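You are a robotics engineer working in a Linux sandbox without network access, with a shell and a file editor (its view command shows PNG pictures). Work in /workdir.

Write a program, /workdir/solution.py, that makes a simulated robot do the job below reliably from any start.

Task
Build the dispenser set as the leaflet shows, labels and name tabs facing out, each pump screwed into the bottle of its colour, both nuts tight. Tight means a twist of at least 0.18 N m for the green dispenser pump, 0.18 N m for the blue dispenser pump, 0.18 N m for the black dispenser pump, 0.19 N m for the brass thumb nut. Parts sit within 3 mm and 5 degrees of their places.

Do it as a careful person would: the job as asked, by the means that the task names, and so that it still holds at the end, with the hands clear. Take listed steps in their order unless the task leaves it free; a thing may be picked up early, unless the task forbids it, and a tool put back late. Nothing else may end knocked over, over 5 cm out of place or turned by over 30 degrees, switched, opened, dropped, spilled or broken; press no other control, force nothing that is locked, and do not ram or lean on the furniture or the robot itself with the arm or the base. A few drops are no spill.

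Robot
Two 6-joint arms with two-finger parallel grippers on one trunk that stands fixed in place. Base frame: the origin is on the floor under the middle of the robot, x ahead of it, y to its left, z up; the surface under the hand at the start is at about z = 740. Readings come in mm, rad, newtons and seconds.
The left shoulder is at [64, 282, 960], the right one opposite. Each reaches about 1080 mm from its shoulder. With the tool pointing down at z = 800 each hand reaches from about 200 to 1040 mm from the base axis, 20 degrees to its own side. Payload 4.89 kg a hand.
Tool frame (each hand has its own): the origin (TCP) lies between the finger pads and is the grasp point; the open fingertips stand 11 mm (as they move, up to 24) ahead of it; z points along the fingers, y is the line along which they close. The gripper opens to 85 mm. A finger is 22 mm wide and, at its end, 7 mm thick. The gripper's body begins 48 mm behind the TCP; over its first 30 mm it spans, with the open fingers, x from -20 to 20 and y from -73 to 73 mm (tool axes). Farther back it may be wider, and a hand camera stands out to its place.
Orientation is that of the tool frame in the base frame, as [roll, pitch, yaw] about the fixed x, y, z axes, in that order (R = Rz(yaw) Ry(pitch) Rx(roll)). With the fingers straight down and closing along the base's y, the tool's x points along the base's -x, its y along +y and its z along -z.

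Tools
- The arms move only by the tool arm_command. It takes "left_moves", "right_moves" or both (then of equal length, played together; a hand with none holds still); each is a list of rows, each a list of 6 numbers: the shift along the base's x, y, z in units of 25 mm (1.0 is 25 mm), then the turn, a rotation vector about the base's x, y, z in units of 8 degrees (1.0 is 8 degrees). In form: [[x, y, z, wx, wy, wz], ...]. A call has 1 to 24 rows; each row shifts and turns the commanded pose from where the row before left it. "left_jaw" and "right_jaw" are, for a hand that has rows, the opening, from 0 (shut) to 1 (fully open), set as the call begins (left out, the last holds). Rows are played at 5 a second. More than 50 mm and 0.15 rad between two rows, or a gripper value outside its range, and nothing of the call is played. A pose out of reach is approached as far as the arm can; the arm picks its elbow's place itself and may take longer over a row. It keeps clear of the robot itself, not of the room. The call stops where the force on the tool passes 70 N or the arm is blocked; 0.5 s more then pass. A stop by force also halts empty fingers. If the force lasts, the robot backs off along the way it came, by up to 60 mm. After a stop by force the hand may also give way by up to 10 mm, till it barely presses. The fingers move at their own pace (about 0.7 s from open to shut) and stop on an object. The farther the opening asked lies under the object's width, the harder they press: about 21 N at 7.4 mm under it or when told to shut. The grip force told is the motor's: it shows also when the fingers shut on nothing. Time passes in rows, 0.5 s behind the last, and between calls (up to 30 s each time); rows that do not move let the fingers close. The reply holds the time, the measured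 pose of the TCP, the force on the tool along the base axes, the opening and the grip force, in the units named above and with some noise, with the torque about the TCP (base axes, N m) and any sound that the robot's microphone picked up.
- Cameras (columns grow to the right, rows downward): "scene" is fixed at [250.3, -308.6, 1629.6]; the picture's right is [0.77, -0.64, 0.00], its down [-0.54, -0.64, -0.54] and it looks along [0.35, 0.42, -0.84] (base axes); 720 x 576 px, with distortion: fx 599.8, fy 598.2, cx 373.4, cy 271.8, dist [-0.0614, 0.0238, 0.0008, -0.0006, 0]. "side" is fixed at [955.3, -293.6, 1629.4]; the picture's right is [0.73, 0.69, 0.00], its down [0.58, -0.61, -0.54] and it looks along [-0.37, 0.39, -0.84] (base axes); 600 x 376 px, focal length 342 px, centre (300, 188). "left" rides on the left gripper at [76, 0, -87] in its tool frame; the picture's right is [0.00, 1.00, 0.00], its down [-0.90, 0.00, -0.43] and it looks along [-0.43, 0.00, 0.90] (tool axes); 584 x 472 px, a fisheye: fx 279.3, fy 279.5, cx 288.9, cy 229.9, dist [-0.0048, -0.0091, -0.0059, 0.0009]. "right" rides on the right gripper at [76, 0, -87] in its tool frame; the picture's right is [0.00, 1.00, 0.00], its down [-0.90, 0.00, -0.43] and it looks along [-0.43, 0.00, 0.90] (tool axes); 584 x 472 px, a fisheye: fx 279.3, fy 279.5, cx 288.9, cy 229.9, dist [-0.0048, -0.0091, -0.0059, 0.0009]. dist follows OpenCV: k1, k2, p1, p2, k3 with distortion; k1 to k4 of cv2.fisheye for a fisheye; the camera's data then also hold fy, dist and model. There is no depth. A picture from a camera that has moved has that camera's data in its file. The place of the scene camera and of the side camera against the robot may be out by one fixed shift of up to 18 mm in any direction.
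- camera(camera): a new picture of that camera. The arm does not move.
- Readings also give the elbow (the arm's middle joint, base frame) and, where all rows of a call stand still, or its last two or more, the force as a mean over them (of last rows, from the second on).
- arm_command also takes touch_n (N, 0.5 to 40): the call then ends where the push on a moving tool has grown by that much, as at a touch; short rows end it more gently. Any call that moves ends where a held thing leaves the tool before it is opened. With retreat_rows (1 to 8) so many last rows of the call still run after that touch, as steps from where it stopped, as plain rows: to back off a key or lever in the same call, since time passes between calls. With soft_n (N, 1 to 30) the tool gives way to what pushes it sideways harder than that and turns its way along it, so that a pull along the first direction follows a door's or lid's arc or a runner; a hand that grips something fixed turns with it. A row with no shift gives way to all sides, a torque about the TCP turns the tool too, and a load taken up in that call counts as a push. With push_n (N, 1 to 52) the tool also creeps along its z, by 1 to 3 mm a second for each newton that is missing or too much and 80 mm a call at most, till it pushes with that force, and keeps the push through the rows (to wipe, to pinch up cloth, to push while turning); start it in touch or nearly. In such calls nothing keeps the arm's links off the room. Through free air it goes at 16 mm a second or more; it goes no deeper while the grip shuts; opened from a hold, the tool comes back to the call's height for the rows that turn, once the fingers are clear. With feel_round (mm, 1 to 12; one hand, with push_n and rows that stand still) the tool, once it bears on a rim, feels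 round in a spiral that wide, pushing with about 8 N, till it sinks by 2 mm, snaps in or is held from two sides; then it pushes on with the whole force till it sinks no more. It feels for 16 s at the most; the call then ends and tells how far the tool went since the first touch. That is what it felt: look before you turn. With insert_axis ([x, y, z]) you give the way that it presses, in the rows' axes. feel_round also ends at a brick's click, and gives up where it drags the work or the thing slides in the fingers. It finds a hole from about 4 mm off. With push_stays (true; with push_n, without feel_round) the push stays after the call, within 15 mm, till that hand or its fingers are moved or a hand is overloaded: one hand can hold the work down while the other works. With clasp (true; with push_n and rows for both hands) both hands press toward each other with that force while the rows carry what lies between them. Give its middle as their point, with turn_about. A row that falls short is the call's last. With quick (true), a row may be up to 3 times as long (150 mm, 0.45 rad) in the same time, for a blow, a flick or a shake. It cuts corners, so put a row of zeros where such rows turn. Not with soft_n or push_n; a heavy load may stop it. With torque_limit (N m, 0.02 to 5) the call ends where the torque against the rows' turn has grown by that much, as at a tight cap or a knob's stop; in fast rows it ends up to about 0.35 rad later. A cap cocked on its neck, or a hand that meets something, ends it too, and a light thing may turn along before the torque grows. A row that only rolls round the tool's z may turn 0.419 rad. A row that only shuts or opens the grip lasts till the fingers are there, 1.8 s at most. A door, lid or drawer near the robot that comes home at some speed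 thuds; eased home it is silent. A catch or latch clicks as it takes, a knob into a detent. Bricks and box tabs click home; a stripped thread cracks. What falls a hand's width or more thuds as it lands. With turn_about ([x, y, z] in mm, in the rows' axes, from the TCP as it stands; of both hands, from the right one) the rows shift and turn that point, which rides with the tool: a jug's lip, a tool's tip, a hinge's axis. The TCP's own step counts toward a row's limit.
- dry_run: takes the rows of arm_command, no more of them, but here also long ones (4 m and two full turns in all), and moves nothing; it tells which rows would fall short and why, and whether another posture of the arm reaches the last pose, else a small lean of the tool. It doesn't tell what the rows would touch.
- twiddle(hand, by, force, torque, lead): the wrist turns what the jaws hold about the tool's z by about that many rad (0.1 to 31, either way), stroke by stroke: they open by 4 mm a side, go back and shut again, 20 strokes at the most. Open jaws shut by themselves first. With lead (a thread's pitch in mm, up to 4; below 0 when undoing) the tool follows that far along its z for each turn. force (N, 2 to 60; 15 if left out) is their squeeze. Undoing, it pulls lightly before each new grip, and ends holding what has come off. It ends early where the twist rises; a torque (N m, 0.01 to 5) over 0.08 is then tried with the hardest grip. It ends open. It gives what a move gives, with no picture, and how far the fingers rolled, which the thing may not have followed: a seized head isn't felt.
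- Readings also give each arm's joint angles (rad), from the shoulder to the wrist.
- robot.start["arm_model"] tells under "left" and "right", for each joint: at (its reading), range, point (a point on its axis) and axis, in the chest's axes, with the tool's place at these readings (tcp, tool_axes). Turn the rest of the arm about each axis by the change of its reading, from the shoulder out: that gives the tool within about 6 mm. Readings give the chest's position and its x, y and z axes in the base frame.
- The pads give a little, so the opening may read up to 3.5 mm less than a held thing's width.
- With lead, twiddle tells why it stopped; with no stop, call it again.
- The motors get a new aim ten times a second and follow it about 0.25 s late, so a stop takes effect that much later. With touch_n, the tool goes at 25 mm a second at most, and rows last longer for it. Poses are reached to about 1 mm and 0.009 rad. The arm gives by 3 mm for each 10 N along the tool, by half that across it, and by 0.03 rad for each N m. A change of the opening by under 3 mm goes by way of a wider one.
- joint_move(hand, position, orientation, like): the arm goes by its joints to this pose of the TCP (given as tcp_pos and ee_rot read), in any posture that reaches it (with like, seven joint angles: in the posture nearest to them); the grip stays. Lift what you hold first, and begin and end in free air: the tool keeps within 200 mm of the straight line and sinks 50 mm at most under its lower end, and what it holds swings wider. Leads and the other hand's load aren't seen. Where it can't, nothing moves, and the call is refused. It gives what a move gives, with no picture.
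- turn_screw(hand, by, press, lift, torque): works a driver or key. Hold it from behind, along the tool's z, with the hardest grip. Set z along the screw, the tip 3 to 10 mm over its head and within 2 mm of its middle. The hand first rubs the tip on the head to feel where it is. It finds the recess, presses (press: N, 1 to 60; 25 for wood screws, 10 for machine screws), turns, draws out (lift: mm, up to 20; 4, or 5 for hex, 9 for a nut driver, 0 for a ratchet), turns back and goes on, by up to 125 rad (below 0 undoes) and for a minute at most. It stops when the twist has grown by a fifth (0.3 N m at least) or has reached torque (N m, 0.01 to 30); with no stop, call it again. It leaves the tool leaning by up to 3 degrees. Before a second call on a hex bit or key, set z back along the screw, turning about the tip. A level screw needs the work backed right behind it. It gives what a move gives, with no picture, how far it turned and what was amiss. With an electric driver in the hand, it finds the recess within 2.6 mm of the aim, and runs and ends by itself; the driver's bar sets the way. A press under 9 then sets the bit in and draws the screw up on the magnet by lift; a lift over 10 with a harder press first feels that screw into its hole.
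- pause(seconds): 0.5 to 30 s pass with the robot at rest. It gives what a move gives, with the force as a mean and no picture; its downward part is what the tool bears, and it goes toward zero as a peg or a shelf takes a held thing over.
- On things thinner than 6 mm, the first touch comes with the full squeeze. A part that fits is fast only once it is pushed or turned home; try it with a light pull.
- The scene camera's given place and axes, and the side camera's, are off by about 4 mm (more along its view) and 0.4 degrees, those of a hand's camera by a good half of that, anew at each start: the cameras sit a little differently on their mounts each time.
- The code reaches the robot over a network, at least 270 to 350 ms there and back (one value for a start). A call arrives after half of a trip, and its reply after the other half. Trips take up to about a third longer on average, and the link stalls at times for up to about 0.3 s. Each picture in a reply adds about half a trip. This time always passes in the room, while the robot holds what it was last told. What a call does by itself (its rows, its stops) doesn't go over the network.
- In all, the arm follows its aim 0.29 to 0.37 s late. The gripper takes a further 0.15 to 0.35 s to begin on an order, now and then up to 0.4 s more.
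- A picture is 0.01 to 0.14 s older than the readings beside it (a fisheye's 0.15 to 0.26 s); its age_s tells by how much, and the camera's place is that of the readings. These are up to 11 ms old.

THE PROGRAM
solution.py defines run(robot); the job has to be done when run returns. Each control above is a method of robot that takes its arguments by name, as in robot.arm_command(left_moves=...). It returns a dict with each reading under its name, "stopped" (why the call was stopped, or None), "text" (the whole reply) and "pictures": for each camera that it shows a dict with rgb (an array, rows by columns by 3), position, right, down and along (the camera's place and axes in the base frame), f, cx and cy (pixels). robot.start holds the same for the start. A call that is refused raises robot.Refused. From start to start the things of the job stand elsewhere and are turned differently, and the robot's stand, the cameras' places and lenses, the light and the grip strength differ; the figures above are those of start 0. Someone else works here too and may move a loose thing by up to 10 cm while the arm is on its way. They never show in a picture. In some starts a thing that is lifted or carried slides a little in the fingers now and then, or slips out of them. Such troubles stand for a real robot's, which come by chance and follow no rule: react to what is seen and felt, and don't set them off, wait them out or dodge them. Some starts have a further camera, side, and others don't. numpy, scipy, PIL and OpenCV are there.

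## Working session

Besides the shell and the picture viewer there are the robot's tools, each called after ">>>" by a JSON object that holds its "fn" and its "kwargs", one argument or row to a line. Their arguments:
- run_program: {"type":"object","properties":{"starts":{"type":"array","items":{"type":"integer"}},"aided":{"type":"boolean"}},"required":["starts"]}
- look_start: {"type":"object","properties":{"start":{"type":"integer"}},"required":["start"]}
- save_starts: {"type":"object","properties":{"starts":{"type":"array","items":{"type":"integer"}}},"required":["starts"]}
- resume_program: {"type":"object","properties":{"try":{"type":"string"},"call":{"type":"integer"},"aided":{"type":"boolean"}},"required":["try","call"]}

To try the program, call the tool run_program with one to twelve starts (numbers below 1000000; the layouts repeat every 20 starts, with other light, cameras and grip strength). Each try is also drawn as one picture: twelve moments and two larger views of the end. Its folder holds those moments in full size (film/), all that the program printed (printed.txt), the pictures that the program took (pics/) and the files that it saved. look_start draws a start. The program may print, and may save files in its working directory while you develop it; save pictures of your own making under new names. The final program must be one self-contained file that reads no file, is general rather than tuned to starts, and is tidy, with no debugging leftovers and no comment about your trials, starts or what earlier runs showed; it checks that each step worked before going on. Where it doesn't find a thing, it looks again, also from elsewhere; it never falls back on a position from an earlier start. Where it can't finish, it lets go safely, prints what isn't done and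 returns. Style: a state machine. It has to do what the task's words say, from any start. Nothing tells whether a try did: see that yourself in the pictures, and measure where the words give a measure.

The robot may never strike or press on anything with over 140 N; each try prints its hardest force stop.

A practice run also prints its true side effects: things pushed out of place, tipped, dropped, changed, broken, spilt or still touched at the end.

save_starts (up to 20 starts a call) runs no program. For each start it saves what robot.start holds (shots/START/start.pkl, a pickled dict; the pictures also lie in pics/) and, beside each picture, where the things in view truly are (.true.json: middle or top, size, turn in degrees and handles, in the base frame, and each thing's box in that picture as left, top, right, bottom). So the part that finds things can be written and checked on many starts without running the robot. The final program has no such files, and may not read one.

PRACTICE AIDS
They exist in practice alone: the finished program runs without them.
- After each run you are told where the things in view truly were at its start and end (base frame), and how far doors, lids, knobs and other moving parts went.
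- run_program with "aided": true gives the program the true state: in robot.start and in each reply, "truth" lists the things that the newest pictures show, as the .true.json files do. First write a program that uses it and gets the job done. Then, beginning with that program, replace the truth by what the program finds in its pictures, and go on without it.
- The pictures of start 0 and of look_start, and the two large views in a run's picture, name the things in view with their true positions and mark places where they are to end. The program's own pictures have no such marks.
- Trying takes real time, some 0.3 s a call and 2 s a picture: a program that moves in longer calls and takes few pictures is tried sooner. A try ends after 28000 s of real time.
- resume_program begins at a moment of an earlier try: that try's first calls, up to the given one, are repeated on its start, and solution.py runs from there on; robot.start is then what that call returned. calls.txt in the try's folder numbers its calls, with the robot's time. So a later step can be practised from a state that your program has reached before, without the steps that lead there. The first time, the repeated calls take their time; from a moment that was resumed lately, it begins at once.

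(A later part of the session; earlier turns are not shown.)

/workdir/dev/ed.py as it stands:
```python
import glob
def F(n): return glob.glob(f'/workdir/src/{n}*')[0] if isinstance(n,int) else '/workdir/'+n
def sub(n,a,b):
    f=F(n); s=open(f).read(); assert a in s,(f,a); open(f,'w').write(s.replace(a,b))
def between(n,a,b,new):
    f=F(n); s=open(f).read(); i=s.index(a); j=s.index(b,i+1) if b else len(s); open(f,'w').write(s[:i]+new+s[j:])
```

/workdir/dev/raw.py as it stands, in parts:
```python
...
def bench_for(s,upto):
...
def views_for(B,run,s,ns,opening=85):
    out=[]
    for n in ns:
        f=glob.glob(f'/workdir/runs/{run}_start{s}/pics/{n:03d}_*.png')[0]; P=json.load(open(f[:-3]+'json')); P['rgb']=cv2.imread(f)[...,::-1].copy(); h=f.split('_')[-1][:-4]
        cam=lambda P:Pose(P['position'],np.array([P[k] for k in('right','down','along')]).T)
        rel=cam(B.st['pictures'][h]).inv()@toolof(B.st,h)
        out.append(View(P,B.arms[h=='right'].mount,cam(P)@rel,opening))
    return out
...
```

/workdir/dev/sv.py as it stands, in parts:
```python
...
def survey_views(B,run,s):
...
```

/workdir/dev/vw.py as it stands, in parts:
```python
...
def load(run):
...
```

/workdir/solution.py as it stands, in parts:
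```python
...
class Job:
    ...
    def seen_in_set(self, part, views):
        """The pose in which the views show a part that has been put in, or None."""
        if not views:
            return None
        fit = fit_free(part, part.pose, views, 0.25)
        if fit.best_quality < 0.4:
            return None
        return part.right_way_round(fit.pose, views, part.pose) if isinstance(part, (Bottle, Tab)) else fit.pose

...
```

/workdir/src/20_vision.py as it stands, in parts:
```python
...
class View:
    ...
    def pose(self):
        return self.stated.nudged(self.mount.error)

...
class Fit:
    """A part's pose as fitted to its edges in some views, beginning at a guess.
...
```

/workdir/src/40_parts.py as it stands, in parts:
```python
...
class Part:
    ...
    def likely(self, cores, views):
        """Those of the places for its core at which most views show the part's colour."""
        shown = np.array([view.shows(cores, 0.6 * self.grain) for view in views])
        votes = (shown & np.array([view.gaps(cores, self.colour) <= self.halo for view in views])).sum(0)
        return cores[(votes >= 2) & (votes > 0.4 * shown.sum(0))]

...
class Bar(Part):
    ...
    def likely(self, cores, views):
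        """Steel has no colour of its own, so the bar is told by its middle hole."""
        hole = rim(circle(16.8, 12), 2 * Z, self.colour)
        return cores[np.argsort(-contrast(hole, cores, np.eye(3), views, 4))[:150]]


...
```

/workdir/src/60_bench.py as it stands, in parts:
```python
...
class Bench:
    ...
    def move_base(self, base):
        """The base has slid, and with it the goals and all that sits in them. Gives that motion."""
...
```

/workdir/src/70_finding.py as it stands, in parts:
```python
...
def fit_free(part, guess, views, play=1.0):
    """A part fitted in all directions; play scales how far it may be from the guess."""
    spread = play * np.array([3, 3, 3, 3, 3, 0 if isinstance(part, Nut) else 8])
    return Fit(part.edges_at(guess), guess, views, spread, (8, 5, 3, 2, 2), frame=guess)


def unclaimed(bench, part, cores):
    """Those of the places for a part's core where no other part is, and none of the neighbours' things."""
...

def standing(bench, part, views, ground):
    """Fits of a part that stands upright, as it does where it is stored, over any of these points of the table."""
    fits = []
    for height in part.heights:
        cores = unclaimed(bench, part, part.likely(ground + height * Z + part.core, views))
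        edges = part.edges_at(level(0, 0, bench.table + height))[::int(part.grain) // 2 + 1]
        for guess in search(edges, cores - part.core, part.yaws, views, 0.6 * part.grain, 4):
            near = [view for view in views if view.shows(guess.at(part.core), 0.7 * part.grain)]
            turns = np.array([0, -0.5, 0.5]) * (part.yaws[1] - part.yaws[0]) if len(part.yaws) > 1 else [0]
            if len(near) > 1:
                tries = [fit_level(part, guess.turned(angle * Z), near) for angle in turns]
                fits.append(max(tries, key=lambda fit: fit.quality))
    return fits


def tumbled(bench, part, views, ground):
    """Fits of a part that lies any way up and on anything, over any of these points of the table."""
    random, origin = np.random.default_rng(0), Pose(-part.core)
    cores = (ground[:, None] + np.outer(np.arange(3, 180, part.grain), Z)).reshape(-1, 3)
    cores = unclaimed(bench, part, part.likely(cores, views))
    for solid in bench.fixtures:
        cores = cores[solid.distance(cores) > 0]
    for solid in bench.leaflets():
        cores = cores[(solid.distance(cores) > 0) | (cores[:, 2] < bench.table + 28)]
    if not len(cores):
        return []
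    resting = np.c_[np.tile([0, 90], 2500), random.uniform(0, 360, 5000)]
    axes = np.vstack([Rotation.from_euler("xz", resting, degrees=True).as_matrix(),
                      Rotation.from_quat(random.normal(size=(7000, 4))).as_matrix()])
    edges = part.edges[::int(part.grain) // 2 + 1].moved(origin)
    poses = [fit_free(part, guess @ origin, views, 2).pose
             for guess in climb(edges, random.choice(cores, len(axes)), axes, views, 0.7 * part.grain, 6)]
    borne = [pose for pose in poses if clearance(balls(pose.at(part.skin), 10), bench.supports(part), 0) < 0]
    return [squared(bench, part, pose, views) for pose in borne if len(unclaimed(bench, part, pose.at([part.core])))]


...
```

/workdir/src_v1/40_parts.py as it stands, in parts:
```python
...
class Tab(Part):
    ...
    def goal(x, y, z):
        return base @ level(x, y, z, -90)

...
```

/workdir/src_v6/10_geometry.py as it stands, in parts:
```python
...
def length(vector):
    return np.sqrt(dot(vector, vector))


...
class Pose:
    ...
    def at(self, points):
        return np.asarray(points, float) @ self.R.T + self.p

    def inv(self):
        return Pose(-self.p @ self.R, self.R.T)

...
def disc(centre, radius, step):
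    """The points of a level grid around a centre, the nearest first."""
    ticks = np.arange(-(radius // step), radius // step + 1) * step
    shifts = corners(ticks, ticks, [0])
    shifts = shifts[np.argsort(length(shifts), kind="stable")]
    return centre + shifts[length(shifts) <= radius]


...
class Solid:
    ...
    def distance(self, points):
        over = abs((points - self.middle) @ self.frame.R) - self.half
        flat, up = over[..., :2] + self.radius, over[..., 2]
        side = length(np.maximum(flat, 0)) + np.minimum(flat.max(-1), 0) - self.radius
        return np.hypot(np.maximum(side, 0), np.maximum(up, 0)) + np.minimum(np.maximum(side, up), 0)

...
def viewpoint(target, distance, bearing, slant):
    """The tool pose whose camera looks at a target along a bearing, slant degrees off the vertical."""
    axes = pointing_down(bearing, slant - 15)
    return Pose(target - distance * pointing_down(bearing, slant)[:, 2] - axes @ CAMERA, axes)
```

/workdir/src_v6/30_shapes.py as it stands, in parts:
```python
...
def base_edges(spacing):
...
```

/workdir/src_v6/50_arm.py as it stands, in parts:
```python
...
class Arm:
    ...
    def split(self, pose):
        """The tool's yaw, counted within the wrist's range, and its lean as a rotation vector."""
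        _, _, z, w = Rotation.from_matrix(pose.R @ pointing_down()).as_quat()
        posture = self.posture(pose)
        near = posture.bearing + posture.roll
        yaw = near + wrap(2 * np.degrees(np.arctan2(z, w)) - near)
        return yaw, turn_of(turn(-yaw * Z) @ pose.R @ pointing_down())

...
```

```bash
cd /workdir/dev; export OMP_NUM_THREADS=1 OPENBLAS_NUM_THREADS=1; cat > sv4.py <<'E'
from sv import *
for rs in sys.argv[1:]:
    run,s=rs.split('_start'); s=int(s)
    T=bench_for(s,0); views,fit,ns=survey_views(T,run,s); p=T.parts[10]; T.table=p.table=fit.pose.p[2]
    fits=standing(T,p,views,disc(np.r_[p.pose.p[:2],T.table],200,4))
    print(rs,[((p.pose.inv()@f.pose).p.round().tolist(),round((p.pose.inv()@f.pose).yaw),round(f.best_quality,2).item(),round(f.quality,2).item()) for f in fits if f.best_quality>.5])
E
python3 sv4.py 025_start807 024_start814 024_start811 024_start815; cat mc.py | head -50; cat mg.py | head -40
```

```text
025_start807 [([-0.0, 0.0, -1.0], 0, 0.99, 0.86), ([18.0, 0.0, -1.0], -1, 0.65, 0.51), ([94.0, 181.0, -1.0], 4, 0.76, 0.58), ([-1.0, -1.0, -6.0], 0, 0.63, 0.35)]
024_start814 [([-0.0, -0.0, -1.0], 0, 1.0, 0.95), ([-17.0, 0.0, -1.0], -1, 0.68, 0.56), ([126.0, 124.0, -1.0], 4, 0.75, 0.48), ([155.0, 126.0, -1.0], 4, 0.75, 0.47)]
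024_start811 [([-0.0, 0.0, -1.0], 0, 1.0, 0.85), ([16.0, 0.0, -1.0], 0, 0.63, 0.52), ([91.0, 175.0, -1.0], -10, 0.68, 0.54), ([-0.0, 0.0, -6.0], 0, 0.61, 0.34)]
024_start815 [([0.0, -0.0, -0.0], 0, 1.0, 0.87), ([16.0, -1.0, -0.0], 0, 0.6, 0.48)]
from raw import *
def rest(p,r):
    if isinstance(p,Bottle): return turn(r.choice([90,-90])*X)
    if isinstance(p,Nut): return turn(r.choice([0,90,180,31])*X)
    if isinstance(p,Tab): return turn(r.choice([90,-90])*X)
    if isinstance(p,Pump): s=r.choice([1,-1]); return turn(84*s*X)@turn(-s*35*Z)
    return np.eye(3)
def sample_case(seed,idx):
    r=np.random.default_rng(seed); s=int(r.integers(20)); i=int(r.choice(idx)); B=bench_for(s,i); p=B.parts[i]; p.taken=True; so=B.solids(p)[1:]
    while True:
        q=Pose([r.uniform(-300,70),r.uniform(-400,380),0],turn(r.uniform(0,360)*Z)@rest(p,r))@Pose(-p.skin.mean(0)*Z)
        if isinstance(p,(Bar,Trough)): q=level(r.uniform(-300,-100),r.uniform(-100,100),0,r.normal(-90,20))
        q=B.base@q.shifted(-p.bottom(q)*Z); P=q.at(p.skin)
        if clearance(balls(P,0),so,5)>=0 and B.base.inv().at(P)[:,0].mean()>-310: break
    p.pose=q; return s,B,p
if __name__=='__main__':
  idx=eval(sys.argv[1])
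  for seed in range(int(sys.argv[2]),int(sys.argv[3])):
    s,B,p=sample_case(seed,idx); c=chain(B,p)
    print(seed,'L%d'%s,p.name,(p.pose.at(p.skin.mean(0))-B.base.p).round()[:2],round(p.pose.tilt),c,flush=True)
"""parts that have rolled up against something"""
from mc import *
def gutter(seed,idx):
    r=np.random.default_rng(seed); s=int(r.integers(20)); i=int(r.choice(idx)); B=bench_for(s,i); p=B.parts[i]; p.taken=True
    for k in range(3000):
        p.pose=None; so=[x for x in B.solids(p)[1:] if abs(x.frame.R[2,2]-1)<.01]+[Solid((r.uniform(0,35),150),(-210,210),(0,320),0,B.base@Pose([82,0,0],turn(30*Y)))]
        x=r.uniform(35,120) if seed%2 else r.uniform(-135,-95)
        q=Pose([x,r.uniform(-150,150),0],turn(r.uniform(0,360)*Z)@rest(p,r))@Pose(-p.skin.mean(0)*Z)
        q=B.base@q.shifted(-p.bottom(q)*Z); P=q.at(p.skin)
        if 0<=clearance(balls(P,0),so,5)<4: p.pose=q; return s,B,p
    return s,B,None
if __name__=='__main__':
  idx=eval(sys.argv[1])
  for seed in range(int(sys.argv[2]),int(sys.argv[3])):
    s,B,p=gutter(seed,idx)
    if p: print(seed,'L%d'%s,p.name,(p.pose.at(p.skin.mean(0))-B.base.p).round()[:2],round(p.pose.tilt),chain(B,p),flush=True)
```

```bash
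cd /workdir/dev; export OMP_NUM_THREADS=1 OPENBLAS_NUM_THREADS=1; python3 - <<'E'
from ed import *
sub(70,'''def standing(bench''','''def candidates(bench, part, views, cores):
    """Those of the places for a part's core where it seems to be, and can be."""
    cores = unclaimed(bench, part, part.likely(cores, views))
    for solid in bench.fixtures:
        cores = cores[solid.distance(cores) > 0]
    return cores


def standing(bench''')
sub(70,'''cores = unclaimed(bench, part, part.likely(ground + height * Z + part.core, views))''','''cores = candidates(bench, part, views, ground + height * Z + part.core)''')
sub(70,'''    cores = (ground[:, None] + np.outer(np.arange(3, 180, part.grain), Z)).reshape(-1, 3)
    cores = unclaimed(bench, part, part.likely(cores, views))
    for solid in bench.fixtures:
        cores = cores[solid.distance(cores) > 0]
''','''    cores = (ground[:, None] + np.outer(np.arange(3, 180, part.grain), Z)).reshape(-1, 3)
    cores = candidates(bench, part, views, cores)
''')
E
cd ..; dev/build; cd dev; cat > sv5.py <<'E'
from sv import *
for rs in sys.argv[1:]:
    run,s=rs.split('_start'); s=int(s)
    T=bench_for(s,13); views,fit,ns=survey_views(T,run,s); T.move_base(fit.pose)
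    d=f'/workdir/runs/{rs}/pics/'
    js=sorted((int(f.split('/')[-1].split('_')[0]),json.load(open(f))) for f in glob.glob(d+'*.json') if 'true' not in f and '/000_' not in f)
    V=views_for(T,run,s,[n for n,_ in js[-3:]]); f=Fit(base_edges(5), T.base, V, [3, 3, 0, 0, 0, 1.5], (8, 5, 3, 2, 2)); T.move_base(f.pose)
    print(rs,'review',' '.join(f'{fit_free(p,p.goal,V,.25).best_quality:.2f}' for p in T.parts if not isinstance(p,Pump)),end=' |')
    for aim in T.parts[9:]:
        c=aim.goal.at(aim.core)
        VV=views_for(T,run,s,[n for n,_ in js[-32:-3]]) if aim is T.parts[9] else VV
        V=[v for v in VV if min(length(v.tool.p-viewpoint(c,200+40*k,b,sl).p) for k in range(3) for b in(0,45,-45,34,-34,22.5,-22.5) for sl in (35,47,20,60))<8][:3]
        print(' ',aim.name[:5],len(V),' '.join(f'{fit_free(p,p.goal,V,.25).best_quality:.2f}' for p in T.parts[9:]) if V else '',end=' |')
    print(flush=True)
E
(python3 sv5.py $(ls ../runs | grep ^025 | grep -v "80[46]") > /tmp/a.txt &  python3 sv5.py $(ls ../runs | grep ^024) > /tmp/b.txt; wait); cat /tmp/a.txt /tmp/b.txt
```

```text
025_start800 review 0.82 0.65 0.73 0.63 1.00 1.00 0.96 1.00 1.00 1.00 |  drip  3 0.91 0.38 0.00 0.00 |  black 3 0.97 1.00 0.00 0.00 |  blue  3 0.93 0.64 1.00 0.00 |  green 3 0.85 0.78 1.00 0.99 |
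025_start801 review 0.87 0.81 0.79 0.74 1.00 1.00 0.96 0.90 1.00 1.00 |  drip  3 0.98 0.34 0.00 0.00 |  black 3 0.95 0.67 0.00 0.00 |  blue  3 0.91 0.68 1.00 0.00 |  green 3 1.00 0.67 1.00 1.00 |
025_start802 review 0.84 0.76 0.80 0.72 1.00 1.00 0.98 0.92 1.00 1.00 |  drip  3 0.82 0.35 0.00 0.00 |  black 3 0.95 0.82 0.00 0.00 |  blue  3 0.91 0.84 1.00 0.00 |  green 3 0.97 0.83 1.00 1.00 |
025_start803 review 0.83 0.76 0.77 0.68 1.00 1.00 1.00 0.95 1.00 1.00 |  drip  3 1.00 0.28 0.00 0.00 |  black 3 0.95 0.71 0.00 0.00 |  blue  3 0.96 0.76 1.00 0.00 |  green 3 0.99 0.80 1.00 1.00 |
025_start805 review 0.88 0.85 0.83 0.71 1.00 0.98 1.00 0.91 1.00 0.95 |  drip  3 0.97 0.31 0.00 0.00 |  black 3 0.95 0.76 0.00 0.00 |  blue  3 0.93 0.73 1.00 0.00 |  green 3 0.96 0.76 1.00 0.99 |
025_start807 review 0.82 0.71 0.70 0.63 0.98 1.00 0.96 0.95 1.00 0.97 |  drip  3 1.00 0.42 0.00 0.00 |  black 3 0.97 0.82 0.00 0.00 |  blue  3 0.99 0.81 0.99 0.00 |  green 3 0.87 0.70 1.00 0.98 |
025_start808 review 0.83 0.56 0.72 0.68 0.99 0.98 0.97 0.66 0.98 0.99 |  drip  3 0.98 0.36 0.00 0.00 |  black 3 0.92 0.84 0.00 0.00 |  blue  3 0.93 0.66 0.95 0.00 |  green 3 0.98 0.73 1.00 0.98 |
025_start809 review 0.83 0.77 0.80 0.74 1.00 1.00 0.96 0.98 1.00 0.99 |  drip  3 0.99 0.48 0.00 0.00 |  black 3 0.99 0.98 0.00 0.00 |  blue  3 1.00 0.80 1.00 0.00 |  green 3 1.00 0.84 1.00 1.00 |
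024_start810 review 0.82 0.76 0.77 0.68 1.00 1.00 1.00 1.00 1.00 1.00 |  drip  3 1.00 0.34 0.00 0.00 |  black 3 0.98 0.99 0.00 0.00 |  blue  3 0.98 0.81 1.00 0.00 |  green 3 0.98 0.95 1.00 0.99 |
024_start811 review 0.84 0.76 0.79 0.64 1.00 1.00 0.96 0.82 1.00 1.00 |  drip  3 0.97 0.41 0.00 0.00 |  black 3 0.95 0.74 0.00 0.00 |  blue  3 0.92 0.68 1.00 0.00 |  green 3 0.99 0.82 1.00 1.00 |
024_start812 review 0.87 0.83 0.82 0.78 1.00 1.00 0.96 0.87 1.00 1.00 |  drip  3 1.00 0.34 0.00 0.00 |  black 3 0.99 0.82 0.00 0.00 |  blue  3 0.99 0.75 1.00 0.00 |  green 3 1.00 0.76 1.00 1.00 |
024_start813 review 0.84 0.80 0.79 0.75 1.00 1.00 0.96 0.98 1.00 1.00 |  drip  0  |  black 3 0.98 0.96 0.00 0.00 |  blue  3 1.00 0.99 1.00 0.00 |  green 3 1.00 0.91 1.00 1.00 |
024_start814 review 0.83 0.78 0.77 0.73 1.00 0.99 0.98 1.00 1.00 0.99 |  drip  3 0.97 0.34 0.00 0.00 |  black 3 0.95 0.64 0.00 0.00 |  blue  3 0.94 0.80 0.99 0.00 |  green 3 0.89 0.72 1.00 1.00 |
024_start815 review 0.14 0.06 0.00 0.46 0.07 0.02 0.16 0.41 0.08 0.01 |  drip  2 0.14 0.35 0.08 0.00 |  black 1 0.15 0.38 0.05 0.00 |  blue  1 0.11 0.37 0.06 0.00 |  green 2 0.12 0.38 0.06 0.07 |
024_start816 review 0.85 0.82 0.79 0.77 1.00 1.00 0.98 1.00 1.00 0.99 |  drip  3 0.96 0.40 0.00 0.00 |  black 3 0.94 0.98 0.00 0.00 |  blue  3 0.94 0.80 0.98 0.00 |  green 3 0.99 0.88 1.00 1.00 |
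024_start817 review 0.84 0.78 0.77 0.75 1.00 1.00 0.99 1.00 1.00 1.00 |  drip  3 1.00 0.28 0.00 0.00 |  black 3 0.96 0.82 0.00 0.00 |  blue  3 0.97 0.85 1.00 0.00 |  green 3 0.98 0.86 1.00 1.00 |
024_start818 review 0.86 0.79 0.77 0.68 0.98 1.00 0.99 0.68 1.00 1.00 |  drip  3 0.99 0.34 0.00 0.00 |  black 3 0.97 0.65 0.00 0.00 |  blue  3 0.98 0.67 1.00 0.00 |  green 3 0.98 0.72 1.00 0.99 |
024_start819 review 0.85 0.77 0.78 0.75 1.00 1.00 0.99 0.99 1.00 1.00 |  drip  3 0.99 0.38 0.00 0.00 |  black 3 0.92 0.72 0.00 0.00 |  blue  3 0.95 0.78 1.00 0.00 |  green 3 0.92 0.82 1.00 0.98 |
```

```bash
cd /workdir/dev; export OMP_NUM_THREADS=1 OPENBLAS_NUM_THREADS=1; python3 - <<'E'
from ed import *
sub(80,'''        if fit.best_quality < 0.4:
            return None
        return part.right''','''        if fit.best_quality < (0.5 if isinstance(part, Tab) else 0.4):
            return None
        return part.right''')
E
cd ..; dev/build; awk 'length>120' src/*.py; python3 -m pyflakes solution.py 2>&1 | head; cat dev/mock.py | head -70; (timeout 500 python3 dev/mock.py 4 > /tmp/a.txt 2>&1 & timeout 500 python3 dev/mock.py 6 > /tmp/b.txt 2>&1; wait); tail -n 5 /tmp/a.txt /tmp/b.txt
```

```text
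python3.13: No module named pyflakes
"""Kinematic mock: runs the whole state machine with truth for vision."""
from plan20 import *
import core
class MR:
    class Refused(Exception): pass
    def __init__(s,st):
        s.start=st; s.r={k:v for k,v in st.items() if k.startswith(('left','right'))}; s.r['stopped']=None; s.n=0; s.rows=0; s.pics=0
    def arm_command(s,**k):
        h='left' if 'left_moves' in k else 'right'; T=toolof(s.r,h); s.n+=1; j=s.job; a=j.arms[h=='right']; s.r=dict(s.r)
        assert len(k[h+'_moves'])<=24
        for r in np.array(k[h+'_moves']):
            s.rows+=1
            if length(r[:3])*25>50 or length(r[3:])*8>(24 if length(np.cross(unit(r[3:]),T.R[:,2]))<.03 else 8.59): print('   BIG ROW',r,j.st)
            T=T.turned(r[3:]*8).shifted(r[:3]*25); po=a.posture(T)
            if min(po.spare,po.fold)<3 or abs(po.roll)>174: print('   LIMIT',np.round(po[:4]),j.st)
        s.r['stopped']=None
        if 'touch_n' in k and j.hold and T.p[2]<(j.transfer.target@j.hold.inv()).p[2]: T.p[2]=(j.transfer.target@j.hold.inv()).p[2]; s.r['stopped']='touch'
        s.r[h+'_tcp_pos']=T.p; s.r[h+'_ee_rot']=Rotation.from_matrix(T.R).as_euler('xyz')
        if h+'_jaw' in k:
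            w=k[h+'_jaw']*85
            if j.st.startswith('PICK') and w==0: w=j.transfer.grasp.width
            if j.st.startswith(('SCREW','STRAI')): w=max(w,j.part.turning.width)
            s.r[h+'_width']=w
        return s.r
    def pause(s,seconds): s.n+=1; return s.r
class MJ(Job):
    def step(s,state):
        s.st=f"{state.name} {s.part.name if s.part else ''}"; t=time.time(); o=super().step(state)
        if time.time()-t>4: print('   SLOW',s.st,round(time.time()-t))
        if state.name=='PICK': s.out.append(s.part.name.split()[-1][:3]+f":{s.arm.side[0].upper()}{s.transfer.grasp.cost:.0f}"+'*'*int(length(s.transfer.target.p-s.part.set_on.p)>1))
        if state.name in('PLACE','SET_DOWN'): s.T[s.part]=s.part.pose
        return o
    def find_base(s): return s.b
    def take_stock(s,views):
        T=truth(s.n); nuts=[t for t in T if 'nut' in t['name']]; nuts.sort(key=lambda t:length(t['centre']-s.bench.parts[4].goal.p)); s.T={}
        for p in s.bench.parts:
            t=nuts.pop(0) if isinstance(p,Nut) else [t for t in T if myname(t['name'])==p.name][0]
            p.seen_at(tpose(t)); p.measured=not isinstance(p,Bottle)
        s.tweak()
    def tweak(s): pass
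    def seen_in_set(s,p,v): return p.pose
    def stroke(s):
        a=s.arm; l=a.posture(a.aim).roll+ROLL_LIMIT; need=s.part.thread+26*isinstance(s.part,Pump)-s.part.turned; a.twist(min(l,need)); return need<l
class FF:
    def __init__(s,e,g,*a,**k): s.pose=g; s.quality=s.best_quality=1; s.expected=100
core.Fit=FF; core.measure=lambda b,p,v:p.pose; core.hold_in=lambda v,p,h:h; Arm.calibrate=lambda s,v:None
class VV:
    def heed(s,*a): return s
def look(s): s.robot.pics+=1; return VV()
Arm.look=look
def go(n,cls=MJ):
    r=MR(pickle.load(open(f'shots/{n}/start.pkl','rb'))); j=cls(r); r.job=j; j.n=n; j.b=level(*BS[n],740); j.out=[]; t=time.time(); j.run()
    print(n,*j.out,r.n,r.rows,r.pics,f'{time.time()-t:.0f}s',flush=True)
if __name__=='__main__':
    for n in map(int,sys.argv[1:]): go(n)
==> /tmp/a.txt <==
   SLOW PLACE left nut 4
   SLOW PLACE right nut 4
   SLOW PLACE green pump 4
The dispenser set is built.
4 bot:L2 bot:L2 bot:L2 bar:R0 nut:L0 nut:R0 pum:L0 pum:L0 pum:L0 tro:L0 tab:L15 tab:L15 tab:L15 405 3214 112 62s

==> /tmp/b.txt <==
   SLOW PLACE green pump 4
   SLOW PLACE black name tab 4
   SLOW PLACE blue name tab 4
The dispenser set is built.
6 bot:L2 bot:L2 bot:L2 bar:L0 nut:L0 nut:R0 pum:R0 pum:R0 pum:R12 tro:L0 tab:L15 tab:L7 tab:L15 402 3150 112 65s
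```

```bash
cd /workdir; cp solution.py sol_026.py
```

```text
(no output)
```

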